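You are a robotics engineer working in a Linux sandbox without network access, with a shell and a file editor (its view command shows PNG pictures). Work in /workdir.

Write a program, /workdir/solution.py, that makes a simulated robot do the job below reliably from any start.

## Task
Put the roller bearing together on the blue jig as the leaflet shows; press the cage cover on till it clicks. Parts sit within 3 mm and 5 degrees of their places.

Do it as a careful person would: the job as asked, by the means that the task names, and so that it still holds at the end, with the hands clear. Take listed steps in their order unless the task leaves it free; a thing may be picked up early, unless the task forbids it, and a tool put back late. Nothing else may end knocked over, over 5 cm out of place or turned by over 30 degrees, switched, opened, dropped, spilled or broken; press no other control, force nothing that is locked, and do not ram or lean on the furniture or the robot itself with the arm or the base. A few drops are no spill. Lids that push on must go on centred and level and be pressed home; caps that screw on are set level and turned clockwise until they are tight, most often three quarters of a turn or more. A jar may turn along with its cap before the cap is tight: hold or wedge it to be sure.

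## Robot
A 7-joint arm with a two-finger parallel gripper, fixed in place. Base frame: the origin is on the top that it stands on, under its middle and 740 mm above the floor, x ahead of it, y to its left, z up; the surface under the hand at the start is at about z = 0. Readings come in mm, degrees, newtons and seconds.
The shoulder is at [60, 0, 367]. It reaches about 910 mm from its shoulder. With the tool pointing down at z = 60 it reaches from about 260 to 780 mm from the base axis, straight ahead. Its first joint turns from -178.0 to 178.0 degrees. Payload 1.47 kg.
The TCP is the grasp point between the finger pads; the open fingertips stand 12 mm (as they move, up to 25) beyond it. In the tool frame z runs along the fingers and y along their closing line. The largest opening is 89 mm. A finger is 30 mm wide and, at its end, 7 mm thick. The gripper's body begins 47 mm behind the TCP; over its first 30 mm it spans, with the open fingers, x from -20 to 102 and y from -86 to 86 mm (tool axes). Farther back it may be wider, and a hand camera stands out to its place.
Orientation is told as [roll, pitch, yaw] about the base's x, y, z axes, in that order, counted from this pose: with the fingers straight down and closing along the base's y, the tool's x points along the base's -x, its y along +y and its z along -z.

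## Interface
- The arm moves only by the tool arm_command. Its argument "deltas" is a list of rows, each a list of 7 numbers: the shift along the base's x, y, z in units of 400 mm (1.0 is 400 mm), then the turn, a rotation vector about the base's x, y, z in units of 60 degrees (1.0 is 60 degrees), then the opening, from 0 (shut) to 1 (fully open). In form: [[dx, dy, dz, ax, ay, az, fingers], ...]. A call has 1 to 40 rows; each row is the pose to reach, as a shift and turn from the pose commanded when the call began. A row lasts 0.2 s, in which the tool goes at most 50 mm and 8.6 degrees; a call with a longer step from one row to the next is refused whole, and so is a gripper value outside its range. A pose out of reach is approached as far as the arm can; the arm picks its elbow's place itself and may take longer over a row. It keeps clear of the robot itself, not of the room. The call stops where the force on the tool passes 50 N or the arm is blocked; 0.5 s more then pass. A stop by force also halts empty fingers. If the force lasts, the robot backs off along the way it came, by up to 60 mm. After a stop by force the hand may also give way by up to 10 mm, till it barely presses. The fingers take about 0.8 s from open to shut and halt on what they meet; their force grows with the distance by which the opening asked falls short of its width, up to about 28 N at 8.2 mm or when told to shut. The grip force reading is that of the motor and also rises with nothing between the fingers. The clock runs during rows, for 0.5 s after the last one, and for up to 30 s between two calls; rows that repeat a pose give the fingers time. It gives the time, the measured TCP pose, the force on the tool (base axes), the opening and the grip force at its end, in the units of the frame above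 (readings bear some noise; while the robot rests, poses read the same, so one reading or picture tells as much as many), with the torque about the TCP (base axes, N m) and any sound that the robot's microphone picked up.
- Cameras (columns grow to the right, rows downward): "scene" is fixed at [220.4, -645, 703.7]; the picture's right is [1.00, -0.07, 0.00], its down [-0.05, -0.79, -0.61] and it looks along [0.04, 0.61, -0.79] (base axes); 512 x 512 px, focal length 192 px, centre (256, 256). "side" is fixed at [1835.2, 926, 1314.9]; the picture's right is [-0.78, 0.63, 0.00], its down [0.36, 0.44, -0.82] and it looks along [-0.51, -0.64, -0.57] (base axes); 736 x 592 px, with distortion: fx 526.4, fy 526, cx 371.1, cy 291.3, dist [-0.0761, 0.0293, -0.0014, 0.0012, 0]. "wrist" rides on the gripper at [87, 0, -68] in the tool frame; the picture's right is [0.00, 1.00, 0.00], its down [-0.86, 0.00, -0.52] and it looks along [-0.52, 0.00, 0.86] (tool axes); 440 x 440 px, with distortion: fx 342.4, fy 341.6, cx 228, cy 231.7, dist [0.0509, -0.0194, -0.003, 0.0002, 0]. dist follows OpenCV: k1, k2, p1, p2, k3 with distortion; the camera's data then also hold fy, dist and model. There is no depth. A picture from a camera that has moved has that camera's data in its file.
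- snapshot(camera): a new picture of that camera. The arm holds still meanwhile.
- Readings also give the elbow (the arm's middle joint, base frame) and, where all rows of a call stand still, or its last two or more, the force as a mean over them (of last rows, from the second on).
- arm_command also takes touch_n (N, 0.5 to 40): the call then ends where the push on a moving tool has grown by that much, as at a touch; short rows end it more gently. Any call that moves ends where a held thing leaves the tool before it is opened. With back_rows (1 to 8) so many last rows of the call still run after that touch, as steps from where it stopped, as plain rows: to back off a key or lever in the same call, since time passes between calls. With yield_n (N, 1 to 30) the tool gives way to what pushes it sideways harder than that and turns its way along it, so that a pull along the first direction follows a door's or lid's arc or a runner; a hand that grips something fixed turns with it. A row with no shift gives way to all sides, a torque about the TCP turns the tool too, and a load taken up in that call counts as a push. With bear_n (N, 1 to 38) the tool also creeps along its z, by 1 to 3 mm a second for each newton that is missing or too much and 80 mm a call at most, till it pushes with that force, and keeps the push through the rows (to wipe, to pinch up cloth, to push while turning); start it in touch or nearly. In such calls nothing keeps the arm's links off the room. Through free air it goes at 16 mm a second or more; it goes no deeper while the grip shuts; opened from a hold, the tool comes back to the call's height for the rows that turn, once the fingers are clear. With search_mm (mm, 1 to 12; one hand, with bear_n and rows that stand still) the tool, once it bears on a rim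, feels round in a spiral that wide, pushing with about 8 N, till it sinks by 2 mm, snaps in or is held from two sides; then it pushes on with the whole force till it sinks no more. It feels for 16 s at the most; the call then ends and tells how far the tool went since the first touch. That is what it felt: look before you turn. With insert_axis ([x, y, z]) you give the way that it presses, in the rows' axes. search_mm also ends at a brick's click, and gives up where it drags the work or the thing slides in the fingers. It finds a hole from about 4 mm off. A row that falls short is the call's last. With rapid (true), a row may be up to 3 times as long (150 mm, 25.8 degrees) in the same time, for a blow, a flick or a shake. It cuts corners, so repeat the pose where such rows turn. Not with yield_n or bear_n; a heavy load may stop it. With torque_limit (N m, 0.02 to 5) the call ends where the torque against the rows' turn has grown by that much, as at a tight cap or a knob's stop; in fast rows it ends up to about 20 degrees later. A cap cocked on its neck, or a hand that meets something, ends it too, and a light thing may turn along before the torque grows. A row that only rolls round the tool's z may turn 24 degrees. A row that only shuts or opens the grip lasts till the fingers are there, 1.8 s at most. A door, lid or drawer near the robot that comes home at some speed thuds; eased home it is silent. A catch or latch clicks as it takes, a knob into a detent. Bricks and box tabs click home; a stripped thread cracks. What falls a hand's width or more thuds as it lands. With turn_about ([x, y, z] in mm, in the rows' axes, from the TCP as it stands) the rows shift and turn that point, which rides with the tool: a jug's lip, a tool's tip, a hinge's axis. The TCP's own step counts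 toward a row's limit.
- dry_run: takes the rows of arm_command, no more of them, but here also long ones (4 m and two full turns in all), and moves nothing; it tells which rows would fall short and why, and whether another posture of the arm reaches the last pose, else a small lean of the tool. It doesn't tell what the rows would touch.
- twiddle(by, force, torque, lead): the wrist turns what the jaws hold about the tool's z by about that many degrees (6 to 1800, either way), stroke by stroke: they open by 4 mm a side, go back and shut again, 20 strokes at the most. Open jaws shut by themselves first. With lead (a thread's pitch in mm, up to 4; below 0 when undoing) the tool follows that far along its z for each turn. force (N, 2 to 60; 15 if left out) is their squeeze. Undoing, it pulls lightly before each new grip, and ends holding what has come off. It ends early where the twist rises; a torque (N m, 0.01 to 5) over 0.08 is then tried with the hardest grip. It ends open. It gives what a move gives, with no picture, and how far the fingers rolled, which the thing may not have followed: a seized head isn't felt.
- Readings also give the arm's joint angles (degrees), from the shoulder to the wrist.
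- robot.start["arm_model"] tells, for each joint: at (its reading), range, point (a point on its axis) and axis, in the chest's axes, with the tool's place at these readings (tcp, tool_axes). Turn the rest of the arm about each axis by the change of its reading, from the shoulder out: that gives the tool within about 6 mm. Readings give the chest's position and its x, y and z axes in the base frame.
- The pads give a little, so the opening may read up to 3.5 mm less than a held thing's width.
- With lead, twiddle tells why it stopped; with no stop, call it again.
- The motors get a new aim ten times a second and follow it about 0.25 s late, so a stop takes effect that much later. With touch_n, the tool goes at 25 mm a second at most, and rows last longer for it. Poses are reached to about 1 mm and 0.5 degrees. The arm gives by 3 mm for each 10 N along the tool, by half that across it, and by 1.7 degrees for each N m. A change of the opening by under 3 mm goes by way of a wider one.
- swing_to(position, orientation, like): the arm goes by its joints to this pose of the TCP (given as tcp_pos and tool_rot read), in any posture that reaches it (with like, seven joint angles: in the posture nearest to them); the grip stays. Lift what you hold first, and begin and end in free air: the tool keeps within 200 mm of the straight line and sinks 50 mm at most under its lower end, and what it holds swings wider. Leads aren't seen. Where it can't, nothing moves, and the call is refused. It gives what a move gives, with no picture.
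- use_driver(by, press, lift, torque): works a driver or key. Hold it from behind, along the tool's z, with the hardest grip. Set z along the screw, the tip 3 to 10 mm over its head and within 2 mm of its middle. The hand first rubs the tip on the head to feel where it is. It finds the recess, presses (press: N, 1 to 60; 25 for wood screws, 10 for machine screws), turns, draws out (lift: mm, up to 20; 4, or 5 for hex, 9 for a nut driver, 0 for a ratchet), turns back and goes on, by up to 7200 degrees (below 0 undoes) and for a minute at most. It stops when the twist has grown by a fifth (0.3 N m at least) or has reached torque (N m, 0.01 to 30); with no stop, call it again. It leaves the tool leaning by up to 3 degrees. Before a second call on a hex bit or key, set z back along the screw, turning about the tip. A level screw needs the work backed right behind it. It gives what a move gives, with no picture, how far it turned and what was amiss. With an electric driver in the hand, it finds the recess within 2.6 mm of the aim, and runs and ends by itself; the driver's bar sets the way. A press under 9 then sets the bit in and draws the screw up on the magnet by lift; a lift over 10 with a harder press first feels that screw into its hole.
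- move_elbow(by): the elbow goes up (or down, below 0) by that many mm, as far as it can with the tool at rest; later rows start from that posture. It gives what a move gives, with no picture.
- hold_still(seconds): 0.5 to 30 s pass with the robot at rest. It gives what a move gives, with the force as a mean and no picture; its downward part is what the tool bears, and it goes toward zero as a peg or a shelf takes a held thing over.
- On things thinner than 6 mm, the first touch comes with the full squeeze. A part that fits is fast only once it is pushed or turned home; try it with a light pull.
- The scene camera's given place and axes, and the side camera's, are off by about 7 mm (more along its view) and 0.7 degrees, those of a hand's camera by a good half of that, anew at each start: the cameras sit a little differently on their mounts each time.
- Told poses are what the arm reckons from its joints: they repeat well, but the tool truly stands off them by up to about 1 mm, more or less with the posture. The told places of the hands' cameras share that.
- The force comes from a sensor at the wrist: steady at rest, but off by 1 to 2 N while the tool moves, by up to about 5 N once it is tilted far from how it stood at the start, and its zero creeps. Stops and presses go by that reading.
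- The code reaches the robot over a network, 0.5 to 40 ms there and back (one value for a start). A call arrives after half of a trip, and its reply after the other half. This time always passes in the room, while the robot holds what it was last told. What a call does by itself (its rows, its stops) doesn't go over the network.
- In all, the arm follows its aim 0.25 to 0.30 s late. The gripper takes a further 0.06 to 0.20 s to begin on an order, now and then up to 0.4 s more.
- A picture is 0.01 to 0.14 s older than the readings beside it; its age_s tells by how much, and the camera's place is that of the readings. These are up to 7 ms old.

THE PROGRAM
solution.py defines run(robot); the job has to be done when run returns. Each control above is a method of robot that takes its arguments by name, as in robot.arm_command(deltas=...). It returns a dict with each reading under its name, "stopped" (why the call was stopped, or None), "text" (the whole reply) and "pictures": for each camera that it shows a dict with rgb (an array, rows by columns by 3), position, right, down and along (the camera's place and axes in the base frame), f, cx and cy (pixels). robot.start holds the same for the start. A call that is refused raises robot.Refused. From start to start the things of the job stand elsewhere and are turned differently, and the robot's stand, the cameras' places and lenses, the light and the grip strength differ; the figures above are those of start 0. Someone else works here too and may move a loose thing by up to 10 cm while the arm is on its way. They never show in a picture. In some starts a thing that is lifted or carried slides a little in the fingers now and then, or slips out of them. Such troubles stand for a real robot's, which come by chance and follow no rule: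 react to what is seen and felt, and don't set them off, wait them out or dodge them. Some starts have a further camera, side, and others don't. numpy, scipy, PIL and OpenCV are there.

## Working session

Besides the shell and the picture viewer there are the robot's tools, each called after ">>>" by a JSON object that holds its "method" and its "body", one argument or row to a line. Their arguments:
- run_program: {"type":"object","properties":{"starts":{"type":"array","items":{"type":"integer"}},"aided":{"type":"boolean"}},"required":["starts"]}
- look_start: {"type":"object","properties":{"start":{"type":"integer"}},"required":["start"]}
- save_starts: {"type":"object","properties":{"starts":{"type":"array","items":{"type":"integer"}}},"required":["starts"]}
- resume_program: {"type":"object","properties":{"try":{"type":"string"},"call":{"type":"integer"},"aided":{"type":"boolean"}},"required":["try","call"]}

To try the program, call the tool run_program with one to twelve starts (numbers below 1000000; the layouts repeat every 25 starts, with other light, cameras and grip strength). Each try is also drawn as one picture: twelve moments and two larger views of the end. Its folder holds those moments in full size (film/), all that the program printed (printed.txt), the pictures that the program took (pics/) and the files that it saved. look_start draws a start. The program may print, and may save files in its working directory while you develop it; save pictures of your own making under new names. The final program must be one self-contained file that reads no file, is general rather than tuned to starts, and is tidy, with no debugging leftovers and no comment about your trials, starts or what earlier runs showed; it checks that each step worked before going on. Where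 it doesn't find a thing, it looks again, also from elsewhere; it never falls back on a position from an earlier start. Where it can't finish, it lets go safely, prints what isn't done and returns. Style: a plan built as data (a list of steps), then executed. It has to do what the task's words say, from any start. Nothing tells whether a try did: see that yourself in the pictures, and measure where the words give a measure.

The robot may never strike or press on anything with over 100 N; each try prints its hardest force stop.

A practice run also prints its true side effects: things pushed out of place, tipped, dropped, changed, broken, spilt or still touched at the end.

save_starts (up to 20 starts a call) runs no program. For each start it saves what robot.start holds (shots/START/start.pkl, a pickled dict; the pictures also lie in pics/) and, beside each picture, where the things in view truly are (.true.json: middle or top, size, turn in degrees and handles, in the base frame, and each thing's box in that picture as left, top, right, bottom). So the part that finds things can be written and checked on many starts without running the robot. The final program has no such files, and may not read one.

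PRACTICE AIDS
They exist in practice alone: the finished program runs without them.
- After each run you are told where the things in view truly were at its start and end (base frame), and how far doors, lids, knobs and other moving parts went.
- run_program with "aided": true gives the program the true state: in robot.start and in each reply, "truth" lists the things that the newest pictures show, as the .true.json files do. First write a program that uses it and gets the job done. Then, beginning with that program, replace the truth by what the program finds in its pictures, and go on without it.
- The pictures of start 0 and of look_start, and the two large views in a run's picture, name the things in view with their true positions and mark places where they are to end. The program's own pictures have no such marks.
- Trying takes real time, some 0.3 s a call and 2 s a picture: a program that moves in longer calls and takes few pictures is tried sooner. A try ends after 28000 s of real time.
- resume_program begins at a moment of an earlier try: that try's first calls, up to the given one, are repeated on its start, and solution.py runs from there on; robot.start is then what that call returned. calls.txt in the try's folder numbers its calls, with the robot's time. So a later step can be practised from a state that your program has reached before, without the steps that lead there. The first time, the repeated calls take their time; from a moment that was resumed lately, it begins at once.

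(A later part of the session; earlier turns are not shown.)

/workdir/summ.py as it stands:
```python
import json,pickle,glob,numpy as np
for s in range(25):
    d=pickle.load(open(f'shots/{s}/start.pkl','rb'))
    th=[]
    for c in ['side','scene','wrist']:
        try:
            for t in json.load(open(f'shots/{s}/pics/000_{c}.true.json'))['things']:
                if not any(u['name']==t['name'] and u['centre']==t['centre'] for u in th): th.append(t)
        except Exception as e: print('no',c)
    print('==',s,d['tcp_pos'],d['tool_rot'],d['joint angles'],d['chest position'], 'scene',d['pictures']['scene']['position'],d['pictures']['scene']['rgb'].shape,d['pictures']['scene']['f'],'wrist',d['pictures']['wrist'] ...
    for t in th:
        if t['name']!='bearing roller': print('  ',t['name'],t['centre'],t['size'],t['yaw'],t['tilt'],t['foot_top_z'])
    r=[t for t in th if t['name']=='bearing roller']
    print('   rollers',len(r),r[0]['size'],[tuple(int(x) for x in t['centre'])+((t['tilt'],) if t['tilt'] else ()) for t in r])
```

```bash
cd /workdir; sed -i "s/r\[0\]\['size'\]/r[0]['size'] if r else None/" summ.py; python3 summ.py | tail -n +28
```

```text
   rollers 8 [18.0, 18.0, 17.0] [(234, 90, 9), (607, 43, 9), (294, 8, 9), (632, -41, 9), (325, 115, 9), (452, -249, 9), (402, -95, 13), (318, -20, 9)]
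== 3 [519.8, 13.0, 251.0] [0.0, 0.0, -0.1] [-78.0, 32.7, 87.3, 123.7, -38.3, 60.7, -150.2] [-0.0, 0.0, 367.2] scene [-670.7 1087.2 1494.7] (512, 512, 3) 307.3 wrist (440, 440, 3) 342.4 True
   flat steel ring [563.0, 77.0, 21.0] [65.0, 65.0, 5.0] 18.0 0 [18.0, 23.0]
   pronged cage [225.0, 355.0, 11.0] [87.0, 87.0, 22.0] -122.0 0 [0.0, 22.0]
   ribbed inner ring [502.0, 358.0, 11.0] [65.0, 65.0, 22.0] -130.0 0 [0.0, 22.0]
   large outer ring [699.0, 402.0, 14.0] [110.0, 110.0, 27.0] 96.0 0 [0.0, 27.0]
   cage cover [672.0, 113.0, 20.0] [87.0, 87.0, 5.0] 18.0 0 [18.0, 23.0]
   ring rest [624.0, 98.0, 9.0] [220.0, 100.0, 18.0] 18.0 0 [0.0, 18.0]
   rollers 0 None []
== 4 [296.4, 358.1, 269.3] [0.0, 0.0, 0.0] [49.9, -3.6, 6.6, 131.1, 0.5, 52.6, -123.9] [0.0, 0.0, 367.2] scene [  50.9 -644.8  704. ] (512, 512, 3) 192.4 wrist (440, 440, 3) 342.4 True
   flat steel ring [655.0, 271.0, 21.0] [65.0, 65.0, 5.0] 49.0 0 [18.0, 23.0]
   pronged cage [251.0, 129.0, 11.0] [87.0, 87.0, 22.0] 0.0 0 [0.0, 22.0]
   ribbed inner ring [522.0, 314.0, 11.0] [65.0, 65.0, 22.0] -90.0 0 [0.0, 22.0]
   large outer ring [571.0, 443.0, 14.0] [110.0, 110.0, 27.0] 137.0 0 [0.0, 27.0]
   cage cover [730.0, 359.0, 20.0] [87.0, 87.0, 5.0] 49.0 0 [18.0, 23.0]
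   leaflet [300.0, 436.0, 133.0] [420.0, 193.0, 265.0] 43.0 0 [0.0, 265.0]
   shallow tray [360.0, 20.0, 6.0] [220.0, 115.0, 11.0] 48.0 0 [0.0, 11.0]
   rollers 5 [18.0, 18.0, 17.0] [(581, 72, 9), (419, 234, 9), (723, 157, 9), (366, 190, 9), (361, 254, 9)]
== 5 [446.0, 67.0, 334.7] [0.0, 0.0, 0.0] [87.2, -41.7, -63.0, 128.8, -37.6, 76.5, -138.3] [0.1, 0.0, 367.0] scene [1751.5 1197.8 1145.4] (512, 512, 3) 254.1 wrist (440, 440, 3) 342.4 True
   flat steel ring [641.0, 300.0, 21.0] [65.0, 65.0, 5.0] 11.0 0 [18.0, 23.0]
   pronged cage [293.0, 234.0, 11.0] [87.0, 87.0, 22.0] 113.0 0 [0.0, 22.0]
   ribbed inner ring [522.0, 379.0, 11.0] [65.0, 65.0, 22.0] -113.0 0 [0.0, 22.0]
   large outer ring [590.0, 549.0, 14.0] [110.0, 110.0, 27.0] 77.0 0 [0.0, 27.0]
   cage cover [753.0, 323.0, 20.0] [87.0, 87.0, 5.0] 11.0 0 [18.0, 23.0]
   shallow tray [354.0, 39.0, 6.0] [220.0, 115.0, 11.0] 42.0 0 [0.0, 11.0]
   rollers 8 [18.0, 18.0, 17.0] [(552, 128, 9), (392, -114, 9), (429, 83, 13), (406, 379, 9), (200, -62, 9), (287, 108, 9), (388, 264, 9), (608, 159, 9)]
== 6 [433.9, -24.2, 293.8] [-0.1, 0.1, 0.0] [-100.2, 56.8, 113.1, 134.7, -51.1, 81.4, -141.5] [0.1, 0.2, 367.0] scene [ 54.1 645.1 545.3] (512, 512, 3) 236.6 wrist (440, 440, 3) 342.4 True
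   flat steel ring [628.0, 228.0, 21.0] [65.0, 65.0, 5.0] -4.0 0 [18.0, 23.0]
   pronged cage [252.0, 364.0, 11.0] [87.0, 87.0, 22.0] 0.0 0 [0.0, 22.0]
   ribbed inner ring [448.0, 436.0, 11.0] [65.0, 65.0, 22.0] 91.0 0 [0.0, 22.0]
   large outer ring [676.0, 377.0, 14.0] [110.0, 110.0, 27.0] 20.0 0 [0.0, 27.0]
   cage cover [742.0, 221.0, 20.0] [87.0, 87.0, 5.0] -4.0 0 [18.0, 23.0]
   shallow tray [225.0, 243.0, 6.0] [220.0, 115.0, 11.0] 0.0 0 [0.0, 11.0]
   rollers 8 [18.0, 18.0, 17.0] [(173, 395, 9), (356, 146, 9), (131, 389, 9), (544, 150, 9), (188, 254, 13), (521, 374, 9), (332, 364, 9), (74, 261, 9)]
== 7 [311.9, -258.7, 327.2] [0.0, 0.1, 0.0] [-52.1, -20.9, 5.7, 137.6, 2.2, 63.3, 132.3] [-0.1, -0.0, 366.9] scene [2371.6 -158.2 1286.2] (512, 512, 3) 255.2 wrist (440, 440, 3) 342.4 True
   flat steel ring [682.0, -287.0, 21.0] [65.0, 65.0, 5.0] 22.0 0 [18.0, 23.0]
   pronged cage [377.0, -52.0, 11.0] [87.0, 87.0, 22.0] -162.0 0 [0.0, 22.0]
   ribbed inner ring [601.0, -64.0, 11.0] [65.0, 65.0, 22.0] 105.0 0 [0.0, 22.0]
   large outer ring [805.0, -49.0, 14.0] [110.0, 110.0, 27.0] 44.0 0 [0.0, 27.0]
   cage cover [789.0, -243.0, 20.0] [87.0, 87.0, 5.0] 22.0 0 [18.0, 23.0]
   shallow tray [262.0, -196.0, 6.0] [220.0, 115.0, 11.0] 4.0 0 [0.0, 11.0]
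   rollers 8 [18.0, 18.0, 17.0] [(251, -173, 13), (261, -24, 9), (376, -457, 9), (181, -172, 13), (505, -343, 9), (322, -314, 9), (485, -78, 9), (472, -396, 9)]
== 8 [420.1, 329.5, 332.9] [0.0, 0.0, 0.1] [35.3, 3.4, 7.3, 112.0, -0.5, 64.7, -137.3] [0.0, 0.2, 367.0] scene [   8.8 -835.8  701.2] (512, 512, 3) 405.9 wrist (440, 440, 3) 342.4 True
   flat steel ring [645.0, 177.0, 21.0] [65.0, 65.0, 5.0] 45.0 0 [18.0, 23.0]
   pronged cage [234.0, 3.0, 11.0] [87.0, 87.0, 22.0] -143.0 0 [0.0, 22.0]
   ribbed inner ring [591.0, 4.0, 11.0] [65.0, 65.0, 22.0] -85.0 0 [0.0, 22.0]
   large outer ring [598.0, 373.0, 14.0] [110.0, 110.0, 27.0] -120.0 0 [0.0, 27.0]
   cage cover [726.0, 258.0, 20.0] [87.0, 87.0, 5.0] 45.0 0 [18.0, 23.0]
   leaflet [288.0, 345.0, 133.0] [420.0, 193.0, 265.0] 46.0 0 [0.0, 265.0]
   ring rest [691.0, 223.0, 9.0] [220.0, 100.0, 18.0] 45.0 0 [0.0, 18.0]
   rollers 8 [18.0, 18.0, 17.0] [(475, -217, 9), (381, 178, 9), (588, 107, 9), (331, 35, 9), (342, -46, 13), (392, -221, 9), (392, -57, 13), (510, -90, 9)]
== 9 [6.8, 416.4, 297.4] [-0.1, 0.0, -0.1] [91.6, -7.5, 5.4, 130.2, 0.9, 57.4, -83.4] [0.1, -0.0, 367.1] scene [-887.6 3122.4 1157.9] (512, 512, 3) 703.4 wrist (440, 440, 3) 342.4 True
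   flat steel ring [254.0, 251.0, 21.0] [65.0, 65.0, 5.0] -90.0 0 [18.0, 23.0]
   pronged cage [407.0, 749.0, 11.0] [87.0, 87.0, 22.0] -72.0 0 [0.0, 22.0]
   ribbed inner ring [136.0, 448.0, 11.0] [65.0, 65.0, 22.0] -55.0 0 [0.0, 22.0]
   large outer ring [395.0, 154.0, 14.0] [110.0, 110.0, 27.0] 22.0 0 [0.0, 27.0]
   cage cover [254.0, 136.0, 20.0] [87.0, 87.0, 5.0] -90.0 0 [18.0, 23.0]
   ring rest [254.0, 186.0, 9.0] [220.0, 100.0, 18.0] -90.0 0 [0.0, 18.0]
   rollers 8 [18.0, 18.0, 17.0] [(365, 573, 9), (402, 626, 9), (88, 778, 9), (378, 523, 9), (132, 643, 9), (383, 405, 9), (141, 357, 9), (154, 567, 9)]
== 10 [398.9, 137.6, 356.9] [0.1, -0.1, 0.0] [75.2, -31.5, -44.4, 132.2, -22.5, 72.6, -137.7] [0.1, -0.0, 367.1] scene [ 219.2 -642.7  546.6] (512, 512, 3) 265.2 wrist (440, 440, 3) 342.4 True
   flat steel ring [528.0, 332.0, 21.0] [65.0, 65.0, 5.0] 65.0 0 [18.0, 23.0]
   pronged cage [272.0, 352.0, 11.0] [87.0, 87.0, 22.0] -11.0 0 [0.0, 22.0]
   ribbed inner ring [358.0, 434.0, 11.0] [65.0, 65.0, 22.0] -153.0 0 [0.0, 22.0]
   large outer ring [476.0, 572.0, 14.0] [110.0, 110.0, 27.0] 153.0 0 [0.0, 27.0]
   cage cover [576.0, 436.0, 20.0] [87.0, 87.0, 5.0] 65.0 0 [18.0, 23.0]
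   shallow tray [276.0, -27.0, 6.0] [220.0, 115.0, 11.0] 55.0 0 [0.0, 11.0]
   rollers 7 [18.0, 18.0, 17.0] [(216, 140, 9), (448, 166, 9), (144, 74, 9), (307, -23, 13), (439, 117, 9), (453, 73, 9), (509, 185, 9)]
== 11 [243.2, 270.9, 308.4] [-0.1, 0.0, 0.1] [48.8, -27.2, 6.6, 145.7, 3.4, 61.4, -127.1] [0.2, -0.2, 367.1] scene [ -260.7 -2021.6  1108.2] (512, 512, 3) 703.4 wrist (440, 440, 3) 342.4 True
   flat steel ring [717.0, 230.0, 21.0] [65.0, 65.0, 5.0] 43.0 0 [18.0, 23.0]
   pronged cage [322.0, 153.0, 11.0] [87.0, 87.0, 22.0] -51.0 0 [0.0, 22.0]
   ribbed inner ring [445.0, 269.0, 11.0] [65.0, 65.0, 22.0] -166.0 0 [0.0, 22.0]
   large outer ring [652.0, 413.0, 14.0] [110.0, 110.0, 27.0] 114.0 0 [0.0, 27.0]
   cage cover [801.0, 308.0, 20.0] [87.0, 87.0, 5.0] 43.0 0 [18.0, 23.0]
   leaflet [360.0, 426.0, 133.0] [420.0, 193.0, 265.0] 46.0 0 [0.0, 265.0]
   rollers 7 [18.0, 18.0, 17.0] [(432, -244, 9), (640, 64, 9), (411, 184, 9), (251, 77, 9), (520, -180, 9), (265, 5, 9), (693, 49, 9)]
== 12 [451.0, -105.4, 326.3] [0.0, 0.0, 0.2] [-103.8, -53.6, 67.8, 125.9, 48.5, 84.1, 125.0] [-0.2, -0.1, 366.8] scene [  109.6 -2317.3  1306.5] (512, 512, 3) 311.8 wrist (440, 440, 3) 342.4 True
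   flat steel ring [258.0, -541.0, 21.0] [65.0, 65.0, 5.0] -100.0 0 [18.0, 23.0]
   pronged cage [378.0, -231.0, 11.0] [87.0, 87.0, 22.0] 99.0 0 [0.0, 22.0]
   ribbed inner ring [76.0, -318.0, 11.0] [65.0, 65.0, 22.0] 176.0 0 [0.0, 22.0]
   large outer ring [414.0, -717.0, 14.0] [110.0, 110.0, 27.0] -171.0 0 [0.0, 27.0]
   cage cover [238.0, -654.0, 20.0] [87.0, 87.0, 5.0] -100.0 0 [18.0, 23.0]
   leaflet [579.0, -290.0, 133.0] [420.0, 193.0, 265.0] -97.0 0 [0.0, 265.0]
   shallow tray [234.0, -112.0, 6.0] [220.0, 115.0, 11.0] -97.0 0 [0.0, 11.0]
   rollers 4 [18.0, 18.0, 17.0] [(149, -291, 9), (388, -24, 9), (125, -211, 9), (414, -134, 9)]
== 13 [443.3, 134.4, 311.6] [0.0, 0.0, 0.0] [94.5, -31.8, -66.2, 129.7, -31.5, 67.8, -135.1] [0.2, 0.1, 367.0] scene [1073.  2819.3 1333.7] (512, 512, 3) 335.0 wrist (440, 440, 3) 342.4 True
   flat steel ring [640.0, 110.0, 21.0] [65.0, 65.0, 5.0] 61.0 0 [18.0, 23.0]
   pronged cage [243.0, 116.0, 11.0] [87.0, 87.0, 22.0] 3.0 0 [0.0, 22.0]
   ribbed inner ring [434.0, 311.0, 11.0] [65.0, 65.0, 22.0] -99.0 0 [0.0, 22.0]
   large outer ring [589.0, 445.0, 14.0] [110.0, 110.0, 27.0] 171.0 0 [0.0, 27.0]
   cage cover [694.0, 211.0, 20.0] [87.0, 87.0, 5.0] 61.0 0 [18.0, 23.0]
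   shallow tray [341.0, -23.0, 6.0] [220.0, 115.0, 11.0] 45.0 0 [0.0, 11.0]
   ring rest [671.0, 167.0, 9.0] [220.0, 100.0, 18.0] 61.0 0 [0.0, 18.0]
   leaflet [273.0, 401.0, 133.0] [420.0, 193.0, 265.0] 46.0 0 [0.0, 265.0]
   rollers 6 [18.0, 18.0, 17.0] [(526, -28, 9), (400, -9, 13), (376, 200, 9), (496, 261, 9), (553, 49, 9), (371, 129, 9)]
== 14 [464.2, 66.8, 343.0] [0.0, -0.1, 0.0] [89.1, -37.6, -65.7, 124.8, -35.1, 75.8, -141.4] [0.0, 0.1, 367.0] scene [ 1402.9 -1336.9  1438.5] (512, 512, 3) 253.8 wrist (440, 440, 3) 342.4 True
   flat steel ring [444.0, -325.0, 21.0] [65.0, 65.0, 5.0] -21.0 0 [18.0, 23.0]
   pronged cage [414.0, 62.0, 11.0] [87.0, 87.0, 22.0] -34.0 0 [0.0, 22.0]
   ribbed inner ring [623.0, -174.0, 11.0] [65.0, 65.0, 22.0] 50.0 0 [0.0, 22.0]
   large outer ring [724.0, -273.0, 14.0] [110.0, 110.0, 27.0] 143.0 0 [0.0, 27.0]
   cage cover [551.0, -365.0, 20.0] [87.0, 87.0, 5.0] -21.0 0 [18.0, 23.0]
   leaflet [673.0, 104.0, 133.0] [420.0, 193.0, 265.0] -46.0 0 [0.0, 265.0]
   shallow tray [274.0, -1.0, 6.0] [220.0, 115.0, 11.0] -53.0 0 [0.0, 11.0]
   rollers 6 [18.0, 18.0, 17.0] [(508, -32, 9), (392, 214, 9), (603, -33, 9), (351, 173, 9), (249, -249, 9), (563, 10, 9)]
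== 15 [451.0, 142.3, 280.2] [-0.1, 0.0, 0.0] [104.6, -36.7, -75.5, 130.1, -39.2, 66.3, -129.4] [0.1, 0.1, 367.0] scene [2002.2 1422.7 1512. ] (512, 512, 3) 308.5 wrist (440, 440, 3) 342.4 True
   flat steel ring [672.0, 173.0, 21.0] [65.0, 65.0, 5.0] 10.0 0 [18.0, 23.0]
   pronged cage [294.0, 106.0, 11.0] [87.0, 87.0, 22.0] 42.0 0 [0.0, 22.0]
   ribbed inner ring [410.0, 187.0, 11.0] [65.0, 65.0, 22.0] -67.0 0 [0.0, 22.0]
   large outer ring [676.0, 477.0, 14.0] [110.0, 110.0, 27.0] 59.0 0 [0.0, 27.0]
   cage cover [786.0, 192.0, 20.0] [87.0, 87.0, 5.0] 10.0 0 [18.0, 23.0]
   leaflet [325.0, 397.0, 133.0] [420.0, 193.0, 265.0] 44.0 0 [0.0, 265.0]
   shallow tray [376.0, -58.0, 6.0] [220.0, 115.0, 11.0] 45.0 0 [0.0, 11.0]
   ring rest [736.0, 184.0, 9.0] [220.0, 100.0, 18.0] 10.0 0 [0.0, 18.0]
   rollers 5 [18.0, 18.0, 17.0] [(573, -98, 9), (604, -14, 9), (594, 39, 9), (376, 77, 9), (481, -97, 9)]
== 16 [139.7, 350.0, 298.1] [0.0, 0.0, 0.0] [70.3, -19.7, 6.4, 141.5, 2.6, 58.1, -105.0] [0.1, -0.1, 366.9] scene [ 134.  1360.  1251.4] (512, 512, 3) 358.4 wrist (440, 440, 3) 342.4 True
   flat steel ring [173.0, 333.0, 21.0] [65.0, 65.0, 5.0] -78.0 0 [18.0, 23.0]
   pronged cage [342.0, 698.0, 11.0] [87.0, 87.0, 22.0] 152.0 0 [0.0, 22.0]
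   ribbed inner ring [312.0, 313.0, 11.0] [65.0, 65.0, 22.0] -94.0 0 [0.0, 22.0]
   large outer ring [428.0, 159.0, 14.0] [110.0, 110.0, 27.0] 101.0 0 [0.0, 27.0]
   cage cover [196.0, 221.0, 20.0] [87.0, 87.0, 5.0] -78.0 0 [18.0, 23.0]
   ring rest [186.0, 270.0, 9.0] [220.0, 100.0, 18.0] -78.0 0 [0.0, 18.0]
   rollers 8 [18.0, 18.0, 17.0] [(170, 653, 13), (107, 690, 9), (322, 511, 9), (89, 490, 9), (213, 740, 13), (31, 719, 9), (100, 450, 9), (360, 449, 9)]
== 17 [472.1, 31.9, 252.0] [0.0, -0.1, -0.1] [-87.8, 40.5, 100.3, 132.5, -45.1, 64.6, -141.2] [0.0, 0.0, 367.0] scene [  224.9 -1948.5  1011.8] (512, 512, 3) 703.4 wrist (440, 440, 3) 342.4 True
   flat steel ring [709.0, 256.0, 21.0] [65.0, 65.0, 5.0] 12.0 0 [18.0, 23.0]
   pronged cage [239.0, 2.0, 11.0] [87.0, 87.0, 22.0] 150.0 0 [0.0, 22.0]
   ribbed inner ring [717.0, 61.0, 11.0] [65.0, 65.0, 22.0] 159.0 0 [0.0, 22.0]
   large outer ring [641.0, 472.0, 14.0] [110.0, 110.0, 27.0] -50.0 0 [0.0, 27.0]
   cage cover [822.0, 279.0, 20.0] [87.0, 87.0, 5.0] 12.0 0 [18.0, 23.0]
   shallow tray [451.0, -47.0, 6.0] [220.0, 115.0, 11.0] 37.0 0 [0.0, 11.0]
   leaflet [285.0, 353.0, 133.0] [420.0, 193.0, 265.0] 45.0 0 [0.0, 265.0]
   rollers 7 [18.0, 18.0, 17.0] [(402, -66, 13), (381, 231, 9), (438, 126, 9), (449, -9, 13), (304, 111, 9), (268, -84, 9), (484, -51, 13)]
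== 18 [486.0, 220.7, 254.7] [0.0, 0.0, 0.0] [3.8, 7.4, 24.2, 121.3, -3.8, 52.0, -149.8] [-0.0, 0.0, 366.9] scene [1733.5  443.1 1273.1] (512, 512, 3) 277.2 wrist (440, 440, 3) 342.4 True
   flat steel ring [315.0, -23.0, 21.0] [65.0, 65.0, 5.0] -143.0 0 [18.0, 23.0]
   pronged cage [672.0, 102.0, 11.0] [87.0, 87.0, 22.0] 62.0 0 [0.0, 22.0]
   ribbed inner ring [515.0, -46.0, 11.0] [65.0, 65.0, 22.0] 19.0 0 [0.0, 22.0]
   large outer ring [342.0, -333.0, 14.0] [110.0, 110.0, 27.0] -19.0 0 [0.0, 27.0]
   cage cover [223.0, -92.0, 20.0] [87.0, 87.0, 5.0] -143.0 0 [18.0, 23.0]
   shallow tray [578.0, 235.0, 6.0] [220.0, 115.0, 11.0] -135.0 0 [0.0, 11.0]
   ring rest [263.0, -62.0, 9.0] [220.0, 100.0, 18.0] -143.0 0 [0.0, 18.0]
   leaflet [673.0, -158.0, 133.0] [420.0, 193.0, 265.0] -133.0 0 [0.0, 265.0]
   rollers 8 [18.0, 18.0, 17.0] [(630, 459, 9), (600, 32, 9), (733, 196, 9), (408, 182, 9), (547, 460, 9), (739, 348, 9), (548, 21, 9), (324, 185, 9)]
== 19 [470.0, 109.5, 344.8] [-0.1, 0.0, 0.0] [95.9, -32.7, -68.4, 122.1, -31.6, 73.8, -139.2] [0.1, -0.1, 367.0] scene [1535. 1596. 1374.] (512, 512, 3) 252.8 wrist (440, 440, 3) 342.4 True
   flat steel ring [681.0, 304.0, 21.0] [65.0, 65.0, 5.0] 43.0 0 [18.0, 23.0]
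   pronged cage [401.0, 272.0, 11.0] [87.0, 87.0, 22.0] -56.0 0 [0.0, 22.0]
   ribbed inner ring [569.0, 30.0, 11.0] [65.0, 65.0, 22.0] -55.0 0 [0.0, 22.0]
   large outer ring [569.0, 384.0, 14.0] [110.0, 110.0, 27.0] 38.0 0 [0.0, 27.0]
   cage cover [765.0, 383.0, 20.0] [87.0, 87.0, 5.0] 43.0 0 [18.0, 23.0]
   shallow tray [353.0, 24.0, 6.0] [220.0, 115.0, 11.0] 54.0 0 [0.0, 11.0]
   leaflet [262.0, 407.0, 133.0] [420.0, 193.0, 265.0] 44.0 0 [0.0, 265.0]
   rollers 8 [18.0, 18.0, 17.0] [(313, 227, 9), (276, -24, 13), (316, 150, 9), (306, -61, 13), (313, -165, 9), (384, 12, 13), (588, -109, 9), (695, 167, 9)]
== 20 [410.7, 214.5, 336.5] [0.3, -0.2, -0.4] [53.6, -12.6, -20.7, 127.9, -4.8, 63.6, -144.2] [-0.1, -0.2, 367.1] scene [1626.8  496.8 1289.1] (512, 512, 3) 282.6 wrist (440, 440, 3) 342.4 True
   flat steel ring [322.0, -101.0, 21.0] [65.0, 65.0, 5.0] -120.0 0 [18.0, 23.0]
   pronged cage [643.0, 66.0, 11.0] [87.0, 87.0, 22.0] -135.0 0 [0.0, 22.0]
   ribbed inner ring [577.0, -31.0, 11.0] [65.0, 65.0, 22.0] -112.0 0 [0.0, 22.0]
   large outer ring [360.0, -337.0, 14.0] [110.0, 110.0, 27.0] 139.0 0 [0.0, 27.0]
   cage cover [265.0, -201.0, 20.0] [87.0, 87.0, 5.0] -120.0 0 [18.0, 23.0]
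   shallow tray [581.0, 217.0, 6.0] [220.0, 115.0, 11.0] -132.0 0 [0.0, 11.0]
   rollers 8 [18.0, 18.0, 17.0] [(615, 201, 13), (738, 263, 9), (776, 120, 9), (514, 356, 9), (679, 156, 9), (545, 318, 9), (380, -27, 9), (398, 195, 9)]
== 21 [457.9, 68.8, 281.7] [0.0, 0.0, -0.1] [87.5, -32.2, -70.6, 133.0, -34.2, 63.5, -142.9] [-0.1, 0.2, 367.1] scene [-812.5 -950.6 1560.9] (512, 512, 3) 632.0 wrist (440, 440, 3) 342.4 True
   flat steel ring [588.0, -280.0, 21.0] [65.0, 65.0, 5.0] -15.0 0 [18.0, 23.0]
   pronged cage [188.0, -23.0, 11.0] [87.0, 87.0, 22.0] 59.0 0 [0.0, 22.0]
   ribbed inner ring [506.0, -100.0, 11.0] [65.0, 65.0, 22.0] 7.0 0 [0.0, 22.0]
   large outer ring [773.0, -134.0, 14.0] [110.0, 110.0, 27.0] 4.0 0 [0.0, 27.0]
   cage cover [699.0, -310.0, 20.0] [87.0, 87.0, 5.0] -15.0 0 [18.0, 23.0]
   leaflet [518.0, 89.0, 133.0] [420.0, 193.0, 265.0] 2.0 0 [0.0, 265.0]
   rollers 8 [18.0, 18.0, 17.0] [(409, -116, 9), (462, -385, 9), (306, -400, 9), (208, -281, 13), (264, -457, 9), (394, -65, 9), (204, -456, 9), (314, -98, 9)]
== 22 [461.9, 29.9, 260.1] [0.0, 0.0, 0.0] [86.3, -36.0, -75.3, 134.4, -39.8, 62.6, -144.8] [0.0, 0.1, 367.1] scene [ 385.8 2416.9 1573.8] (512, 512, 3) 441.7 wrist (440, 440, 3) 342.4 True
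   flat steel ring [663.0, 204.0, 21.0] [65.0, 65.0, 5.0] 16.0 0 [18.0, 23.0]
   pronged cage [422.0, 187.0, 11.0] [87.0, 87.0, 22.0] 110.0 0 [0.0, 22.0]
   ribbed inner ring [560.0, 311.0, 11.0] [65.0, 65.0, 22.0] -176.0 0 [0.0, 22.0]
   large outer ring [642.0, 478.0, 14.0] [110.0, 110.0, 27.0] -50.0 0 [0.0, 27.0]
   cage cover [774.0, 236.0, 20.0] [87.0, 87.0, 5.0] 16.0 0 [18.0, 23.0]
   shallow tray [411.0, -54.0, 6.0] [220.0, 115.0, 11.0] 45.0 0 [0.0, 11.0]
   leaflet [291.0, 346.0, 133.0] [420.0, 193.0, 265.0] 45.0 0 [0.0, 265.0]
   ring rest [725.0, 222.0, 9.0] [220.0, 100.0, 18.0] 16.0 0 [0.0, 18.0]
   rollers 6 [18.0, 18.0, 17.0] [(278, -134, 9), (641, -87, 9), (311, 22, 9), (451, -47, 13), (392, 64, 9), (409, -4, 13)]
== 23 [488.7, -173.7, 293.5] [0.1, -0.2, -0.1] [-12.2, 0.7, -9.9, 121.9, 0.3, 57.3, 157.8] [0.1, -0.0, 367.0] scene [  98.8 -888.7  723. ] (512, 512, 3) 421.2 wrist (440, 440, 3) 342.4 True
   flat steel ring [771.0, 74.0, 21.0] [65.0, 65.0, 5.0] 52.0 0 [18.0, 23.0]
   pronged cage [339.0, 49.0, 11.0] [87.0, 87.0, 22.0] 127.0 0 [0.0, 22.0]
   ribbed inner ring [623.0, 272.0, 11.0] [65.0, 65.0, 22.0] -67.0 0 [0.0, 22.0]
   large outer ring [487.0, 205.0, 14.0] [110.0, 110.0, 27.0] 36.0 0 [0.0, 27.0]
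   cage cover [842.0, 165.0, 20.0] [87.0, 87.0, 5.0] 52.0 0 [18.0, 23.0]
   shallow tray [412.0, -93.0, 6.0] [220.0, 115.0, 11.0] 45.0 0 [0.0, 11.0]
   rollers 8 [18.0, 18.0, 17.0] [(594, -67, 9), (570, -158, 9), (452, -37, 13), (655, -28, 9), (550, -115, 9), (489, -219, 9), (535, -15, 9), (394, -248, 9)]
== 24 [460.6, -43.3, 285.1] [0.0, 0.0, 0.0] [74.7, -38.3, -71.5, 132.2, -39.5, 67.6, -154.8] [0.0, -0.0, 366.9] scene [  54.3 -496.8  704.1] (512, 512, 3) 192.5 wrist (440, 440, 3) 342.4 True
   flat steel ring [396.0, -227.0, 21.0] [65.0, 65.0, 5.0] -8.0 0 [18.0, 23.0]
   pronged cage [348.0, 218.0, 11.0] [87.0, 87.0, 22.0] 49.0 0 [0.0, 22.0]
   ribbed inner ring [303.0, -105.0, 11.0] [65.0, 65.0, 22.0] 139.0 0 [0.0, 22.0]
   large outer ring [740.0, -116.0, 14.0] [110.0, 110.0, 27.0] -65.0 0 [0.0, 27.0]
   cage cover [510.0, -243.0, 20.0] [87.0, 87.0, 5.0] -8.0 0 [18.0, 23.0]
   ring rest [460.0, -236.0, 9.0] [220.0, 100.0, 18.0] -8.0 0 [0.0, 18.0]
   leaflet [589.0, 259.0, 133.0] [420.0, 193.0, 265.0] -45.0 0 [0.0, 265.0]
   shallow tray [190.0, 154.0, 6.0] [220.0, 115.0, 11.0] -45.0 0 [0.0, 11.0]
   rollers 3 [18.0, 18.0, 17.0] [(463, -32, 9), (454, 184, 9), (407, 139, 9)]
```

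```bash
cd /workdir; mkdir -p v; cat > mont.py <<'E'
import sys,cv2,numpy as np
def mont(files,out,cols=4,size=None,labels=None):
    ims=[]
    for i,f in enumerate(files):
        im=cv2.imread(f) if isinstance(f,str) else f.copy()
        if size: im=cv2.resize(im,size,interpolation=cv2.INTER_AREA if size[0]<im.shape[1] else cv2.INTER_CUBIC)
        cv2.putText(im,str(labels[i] if labels else i),(4,16),0,0.55,(0,255,255),2)
        ims.append(im)
    h=max(i.shape[0] for i in ims);w=max(i.shape[1] for i in ims)
    rows=(len(ims)+cols-1)//cols
    M=np.zeros((rows*h,cols*w,3),np.uint8)
    for k,im in enumerate(ims):
        M[k//cols*h:k//cols*h+im.shape[0],k%cols*w:k%cols*w+im.shape[1]]=im
    cv2.imwrite(out,M)
E
python3 -c "
from mont import *
mont([f'shots/{s}/pics/000_wrist.png' for s in range(12)],'v/w0.png',4)
mont([f'shots/{s}/pics/000_scene.png' for s in range(12)],'v/s0.png',4,size=(440,440))
"
```

```text
(no output)
```

View /workdir/v/w0.png

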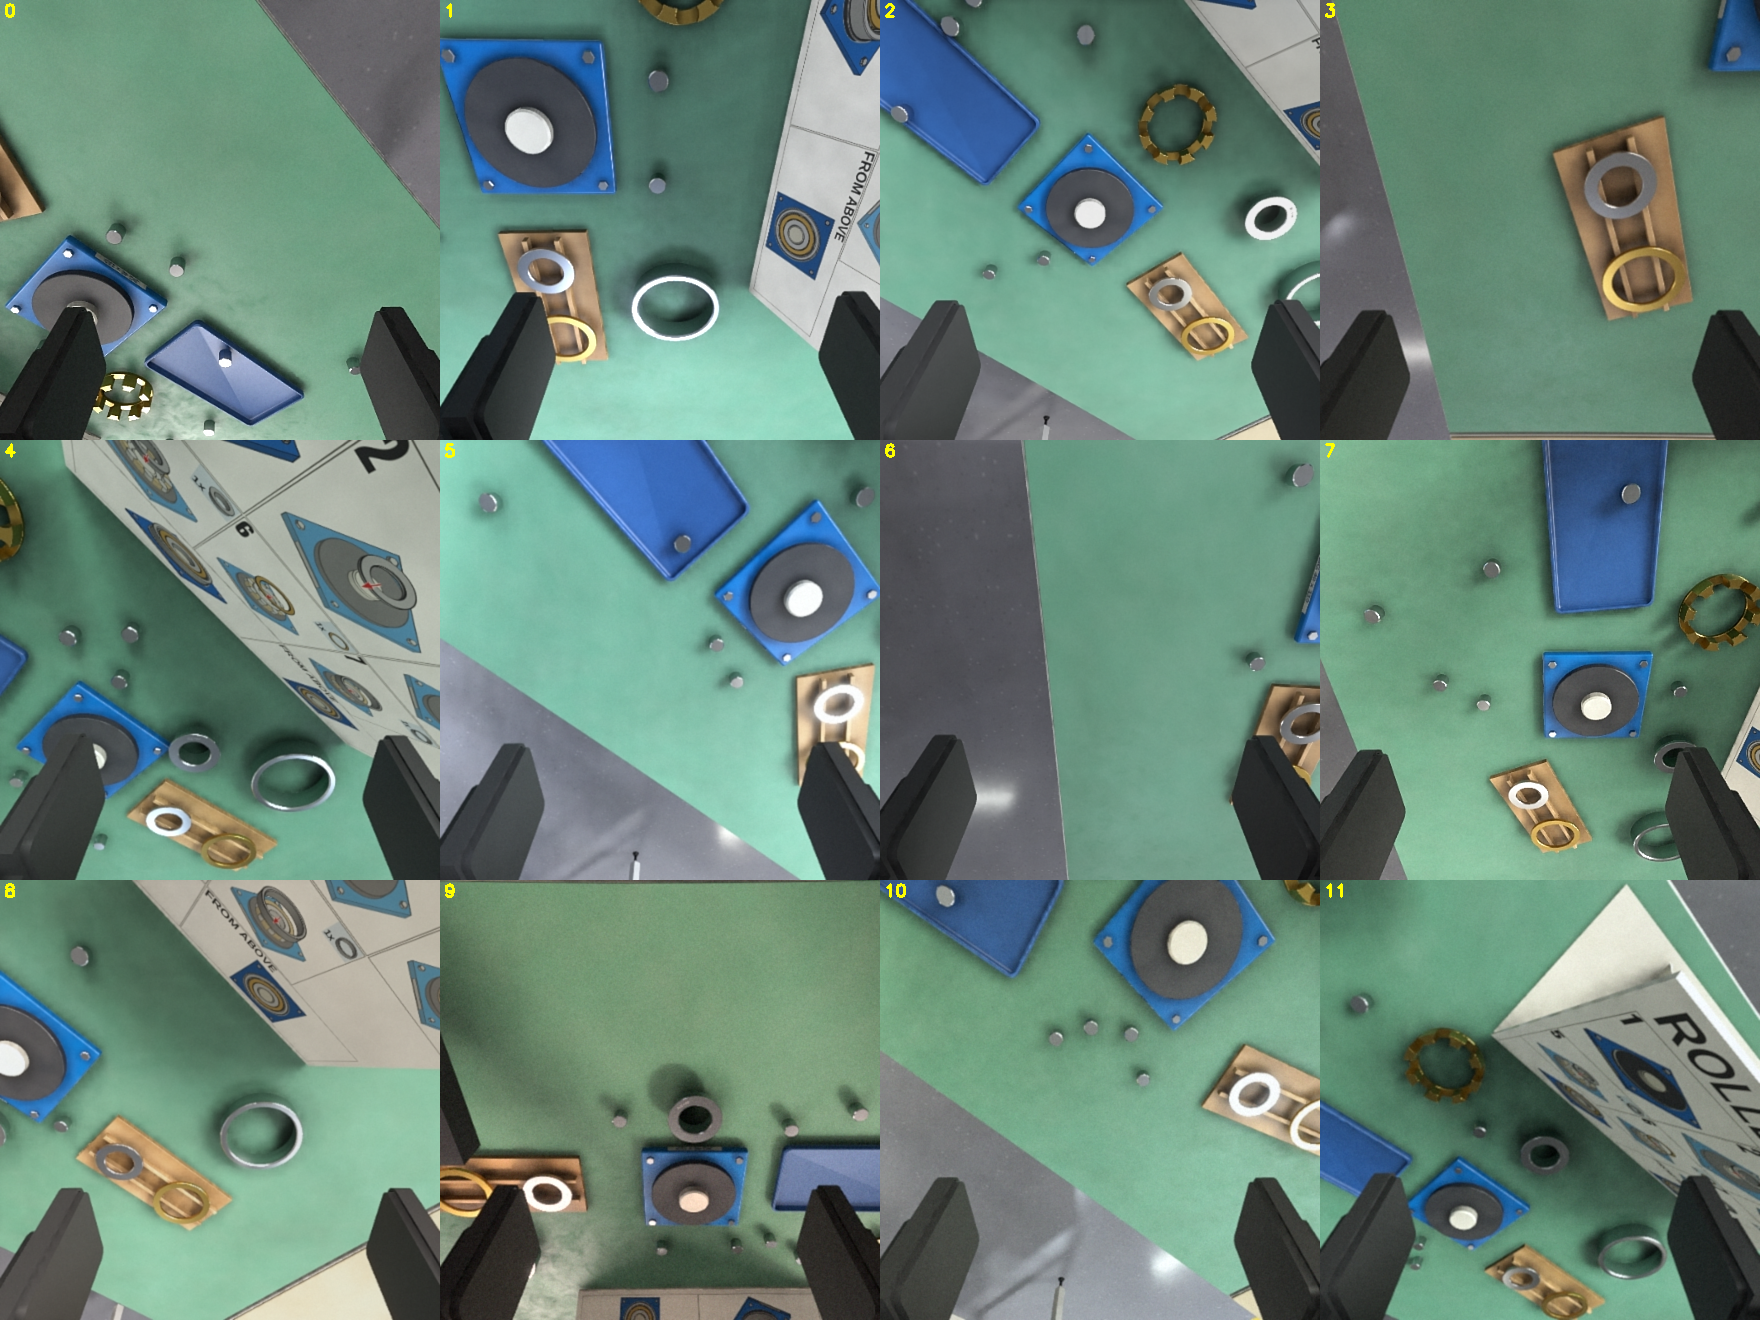

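View /workdir/v/s0.png

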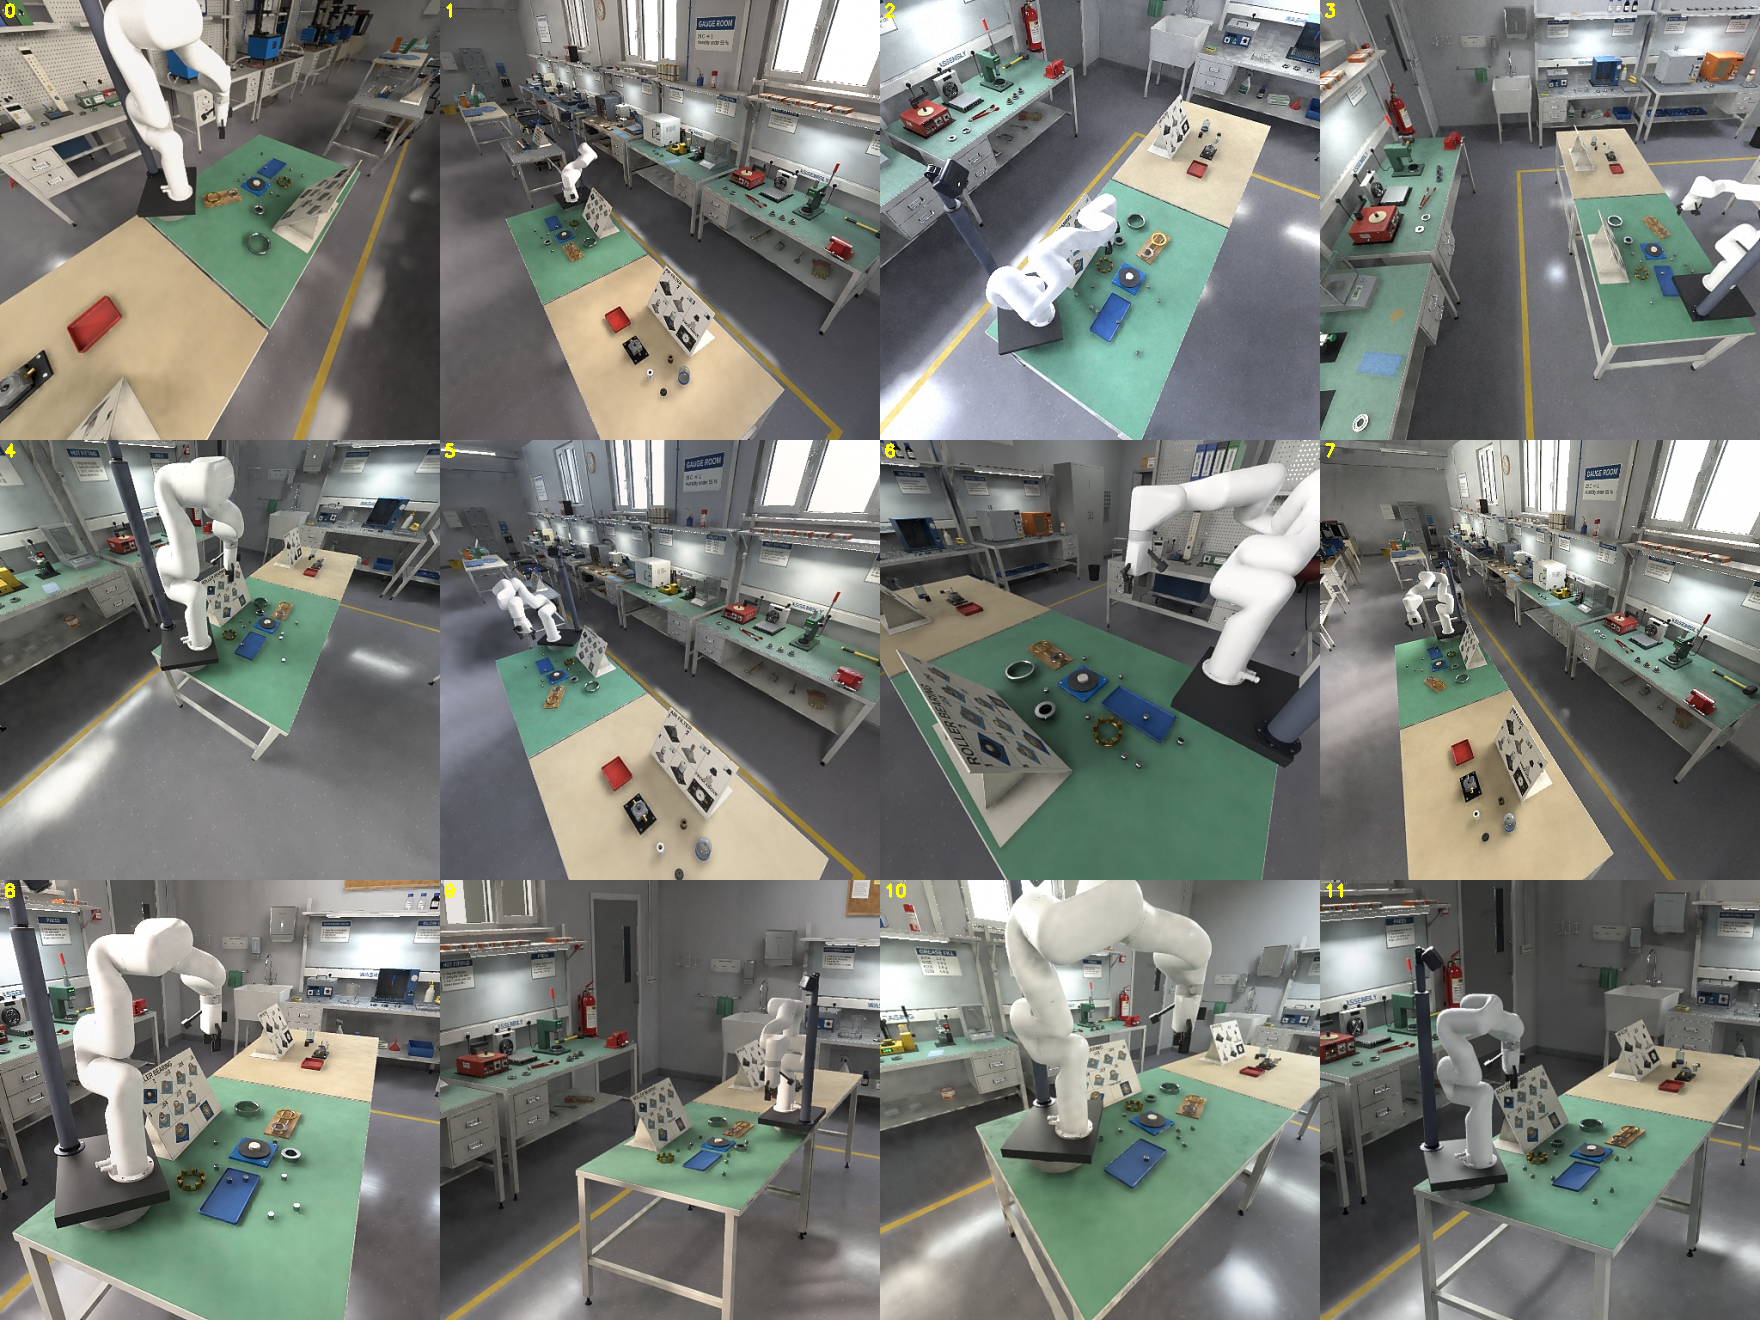

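```bash
cd /workdir; cat > explib.py <<'E'
import numpy as np, cv2, json, pickle
from scipy.spatial.transform import Rotation as Rot
R0=np.diag([-1.,1.,-1.])
def rot_of(rpy): return Rot.from_euler('xyz',rpy,degrees=True).as_matrix()@R0
def rpy_of(R): return Rot.from_matrix(R@R0).as_euler('xyz',degrees=True)
class Arm:
    def __init__(s,robot):
        s.r=robot; s.last=robot.start; s.g=min(1,robot.start['grip_width']/88.8); s.n=0
    @property
    def p(s): return np.array(s.last['tcp_pos'],float)
    @property
    def R(s): return rot_of(s.last['tool_rot'])
    def rows(s,p,R,g,step=45,ang=8):
        d=np.array(p,float)-s.p; rv=Rot.from_matrix(R@s.R.T).as_rotvec(degrees=True)
        n=max(1,int(np.ceil(max(np.linalg.norm(d)/step,np.linalg.norm(rv)/ang))))
        return [[*(d*k/n/400),*(rv*k/n/60),g] for k in range(1,n+1)]
    def move(s,p=None,R=None,g=None,step=45,hold=0,**kw):
        p=s.p if p is None else p; R=s.R if R is None else R
        if g is not None: s.g=g
        rows=s.rows(p,R,s.g,step); rows+= [rows[-1]]*hold
        s.last=s.r.arm_command(deltas=[[float(x) for x in r] for r in rows[:40]],**kw)
        s.show('move')
        return s.last
    def show(s,tag):
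        l=s.last
        print(tag,l['t'],l['tcp_pos'],l['tool_rot'],'F',l['ft_force'],'T',l['torque'],'w',l['grip_width'],l['grip_force'],'J',l['joint angles'],l['stopped'],{k:v for k,v in l.items() if k not in('t','tcp_pos','tool_rot','ft_force','torque','grip_width','grip_force','joint angles','stopped','text','pictures','elbow','chest position','chest axes','truth')},list(l.get('pictures',{})))
    def snap(s,cam='wrist',name=None):
        r=s.r.snapshot(camera=cam); s.n+=1
        pic=r['pictures'][cam]
        pickle.dump({'pic':pic,'tcp':s.last['tcp_pos'],'rot':s.last['tool_rot'],'truth':r.get('truth')},open(f'snap_{name or s.n}.pkl','wb'))
        return r
def look_pose(cam_pos,target,up=(0,0,1)):
    z=np.array(target,float)-cam_pos; z/=np.linalg.norm(z)
    up=np.array(up,float); y=up-z*(up@z); y/=np.linalg.norm(y)
    x=np.cross(y,z)
    C=np.column_stack([x,y,z])
    a=np.radians(31.15)
    Ct=np.column_stack([[0,1,0],[-np.cos(a),0,-np.sin(a)],[-np.sin(a),0,np.cos(a)]])
    R=C@Ct.T
    return np.array(cam_pos,float)-R@np.array([87,0,-68.]),R
E
cat explib.py > solution.py; cat >> solution.py <<'E'
def run(robot):
    a=Arm(robot)
    print(robot.start.get('truth'))
    print(dir(robot))
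    a.move([450,-150,380],rot_of([0,0,0]))
    print(a.last['text'])
    a.move(R=rot_of([0,0,90]))
    for i,(c,t) in enumerate([((453,-230,330),(453,70,130)),((353,-130,290),(353,70,170)),((553,-130,290),(553,70,170)),((353,-140,200),(353,30,80)),((553,-140,200),(553,30,80)),((453,-140,200),(453,30,80)),((453,-130,290),(453,70,170))]):
        p,R=look_pose(np.array(c,float),t)
        a.move(p,R,hold=2)
        r=a.snap()
    print(r['text'])
    print(r['truth'])
E
```

```text
(no output)
```

>>> {"method": "run_program", "body": {
  "starts": [1],
  "aided": true
}}

```text
start 1: the program ran to its end; ended at 17 s after 16 calls; force stops 0; side effects: none; picture: runs/003_start1/film.png
truly, at the start (base frame, mm): flat steel ring middle [614.0, -258.0, 21.0], turned 1.0 degrees; pronged cage middle [325.0, -104.0, 11.0], turned -83.0 degrees; ribbed inner ring middle [458.0, -386.0, 11.0], turned 164.0 degrees; large outer ring middle [672.0, -107.0, 14.0], turned -66.0 degrees; bearing roller middle [410.0, -123.0, 9.0], turned -40.0 degrees; bearing roller middle [509.0, -126.0, 9.0], turned -179.0 degrees; cage cover middle [729.0, -256.0, 20.0], turned 1.0 degrees; leaflet middle [453.0, 92.0, 133.0], turned -2.0 degrees; ring rest middle [679.0, -257.0, 9.0], turned 1.0 degrees; shallow tray middle [201.0, -259.0, 6.0], turned -3.0 degrees
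truly, at the end (base frame, mm): flat steel ring middle [614.0, -258.0, 21.0], turned 1.0 degrees; pronged cage middle [325.0, -104.0, 11.0], turned -83.0 degrees; ribbed inner ring middle [458.0, -386.0, 11.0], turned 164.0 degrees; large outer ring middle [672.0, -107.0, 14.0], turned -66.0 degrees; cage cover middle [729.0, -256.0, 20.0], turned 1.0 degrees; leaflet middle [453.0, 92.0, 133.0], turned -2.0 degrees; ring rest middle [679.0, -257.0, 9.0], turned 1.0 degrees; shallow tray middle [201.0, -259.0, 6.0], turned -3.0 degrees
force': [-0.2, 0.77, 0.49], "joints allow a turn about the tool's z of": [160.0, -220.0]} []
move 9.7 [553.1, -21.5, 270.6] [0.1, -27.9, 89.8] F [-0.1, 0.1, 0.6] T [-0.07, -0.01, -0.01] w 88.8 0.0 J [-136.0, -27.8, 112.7, 110.3, 52.0, 79.6, 46.8] None {'mean force': [0.94, 0.47, 0.69], "joints allow a turn about the tool's z of": [140.0, -230.0]} []
move 11.6 [352.8, -32.6, 172.4] [0.1, -23.6, 90.1] F [0.1, 0.2, 0.5] T [-0.06, 0.02, 0.01] w 88.8 0.1 J [-86.6, -23.9, 67.8, 154.3, 52.7, 60.3, 29.9] None {'mean force': [-0.22, 0.18, 0.33], "joints allow a turn about the tool's z of": [160.0, -210.0]} []
move 13.6 [553.0, -32.4, 172.3] [-0.1, -23.4, 90.1] F [0.2, 0.1, 0.6] T [-0.06, 0.02, 0.01] w 88.8 0.0 J [-141.8, -36.1, 122.2, 114.4, 58.3, 68.6, 39.5] None {'mean force': [0.76, 0.32, 0.49], "joints allow a turn about the tool's z of": [140.0, -220.0]} []
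move 15.2 [452.8, -33.0, 173.5] [-0.1, -23.9, 90.0] F [0.2, 0.0, 0.4] T [-0.04, 0.03, 0.01] w 88.8 0.1 J [-125.4, -19.7, 108.6, 136.1, 51.0, 58.5, 37.1] None {'mean force': [-0.39, 0.2, 0.44], "joints allow a turn about the tool's z of": [150.0, -220.0]} []
move 16.8 [453.2, -21.5, 270.4] [0.1, -27.8, 89.9] F [0.4, 0.5, 0.3] T [-0.09, 0.06, 0.03] w 88.8 0.0 J [-93.8, -15.6, 73.1, 131.8, 42.9, 71.8, 46.4] None {'mean force': [-0.31, 0.71, 1.04], "joints allow a turn about the tool's z of": [140.0, -220.0]} []
taken
[{'name': 'flat steel ring', 'centre': [614.0, -258.0, 21.0], 'size': [65.0, 65.0, 5.0], 'yaw': 1.0, 'tilt': 0, 'foot_top_z': [18.0, 23.0]}, {'name': 'pronged cage', 'centre': [325.0, -104.0, 11.0], 'size': [87.0, 87.0, 22.0], 'yaw': -83.0, 'tilt': 0, 'foot_top_z': [0.0, 22.0]}, {'name': 'ribbed inner ring', 'centre': [458.0, -386.0, 11.0], 'size': [65.0, 65.0, 22.0], 'yaw': 164.0, 'tilt': 0, 'foot_top_z': [0.0, 22.0]}, {'name': 'large outer ring', 'centre': [672.0, -107.0, 14.0], 'size': [110.0, 110.0, 27.0], 'yaw': -66.0, 'tilt': 0, 'foot_top_z': [0.0, 27.0]}, {'name': 'cage cover', 'centre': [729.0, -256.0, 20.0], 'size': [87.0, 87.0, 5.0], 'yaw': 1.0, 'tilt': 0, 'foot_top_z': [18.0, 23.0]}, {'name': 'leaflet', 'centre': [453.0, 92.0, 133.0], 'size': [420.0, 193.0, 265.0], 'yaw': -2.0, 'tilt': 0, 'foot_top_z': [0.0, 265.0]}, {'name': 'ring rest', 'centre': [679.0, -257.0, 9.0], 'size': [220.0, 100.0, 18.0], 'yaw': 1.0, 'tilt': 0, 'foot_top_z': [0.0, 18.0]}, {'name': 'shallow tray', 'centre': [201.0, -259.0, 6.0], 'size': [220.0, 115.0, 11.0], 'yaw': -3.0, 'tilt': 0, 'foot_top_z': [0.0, 11.0]}]
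```

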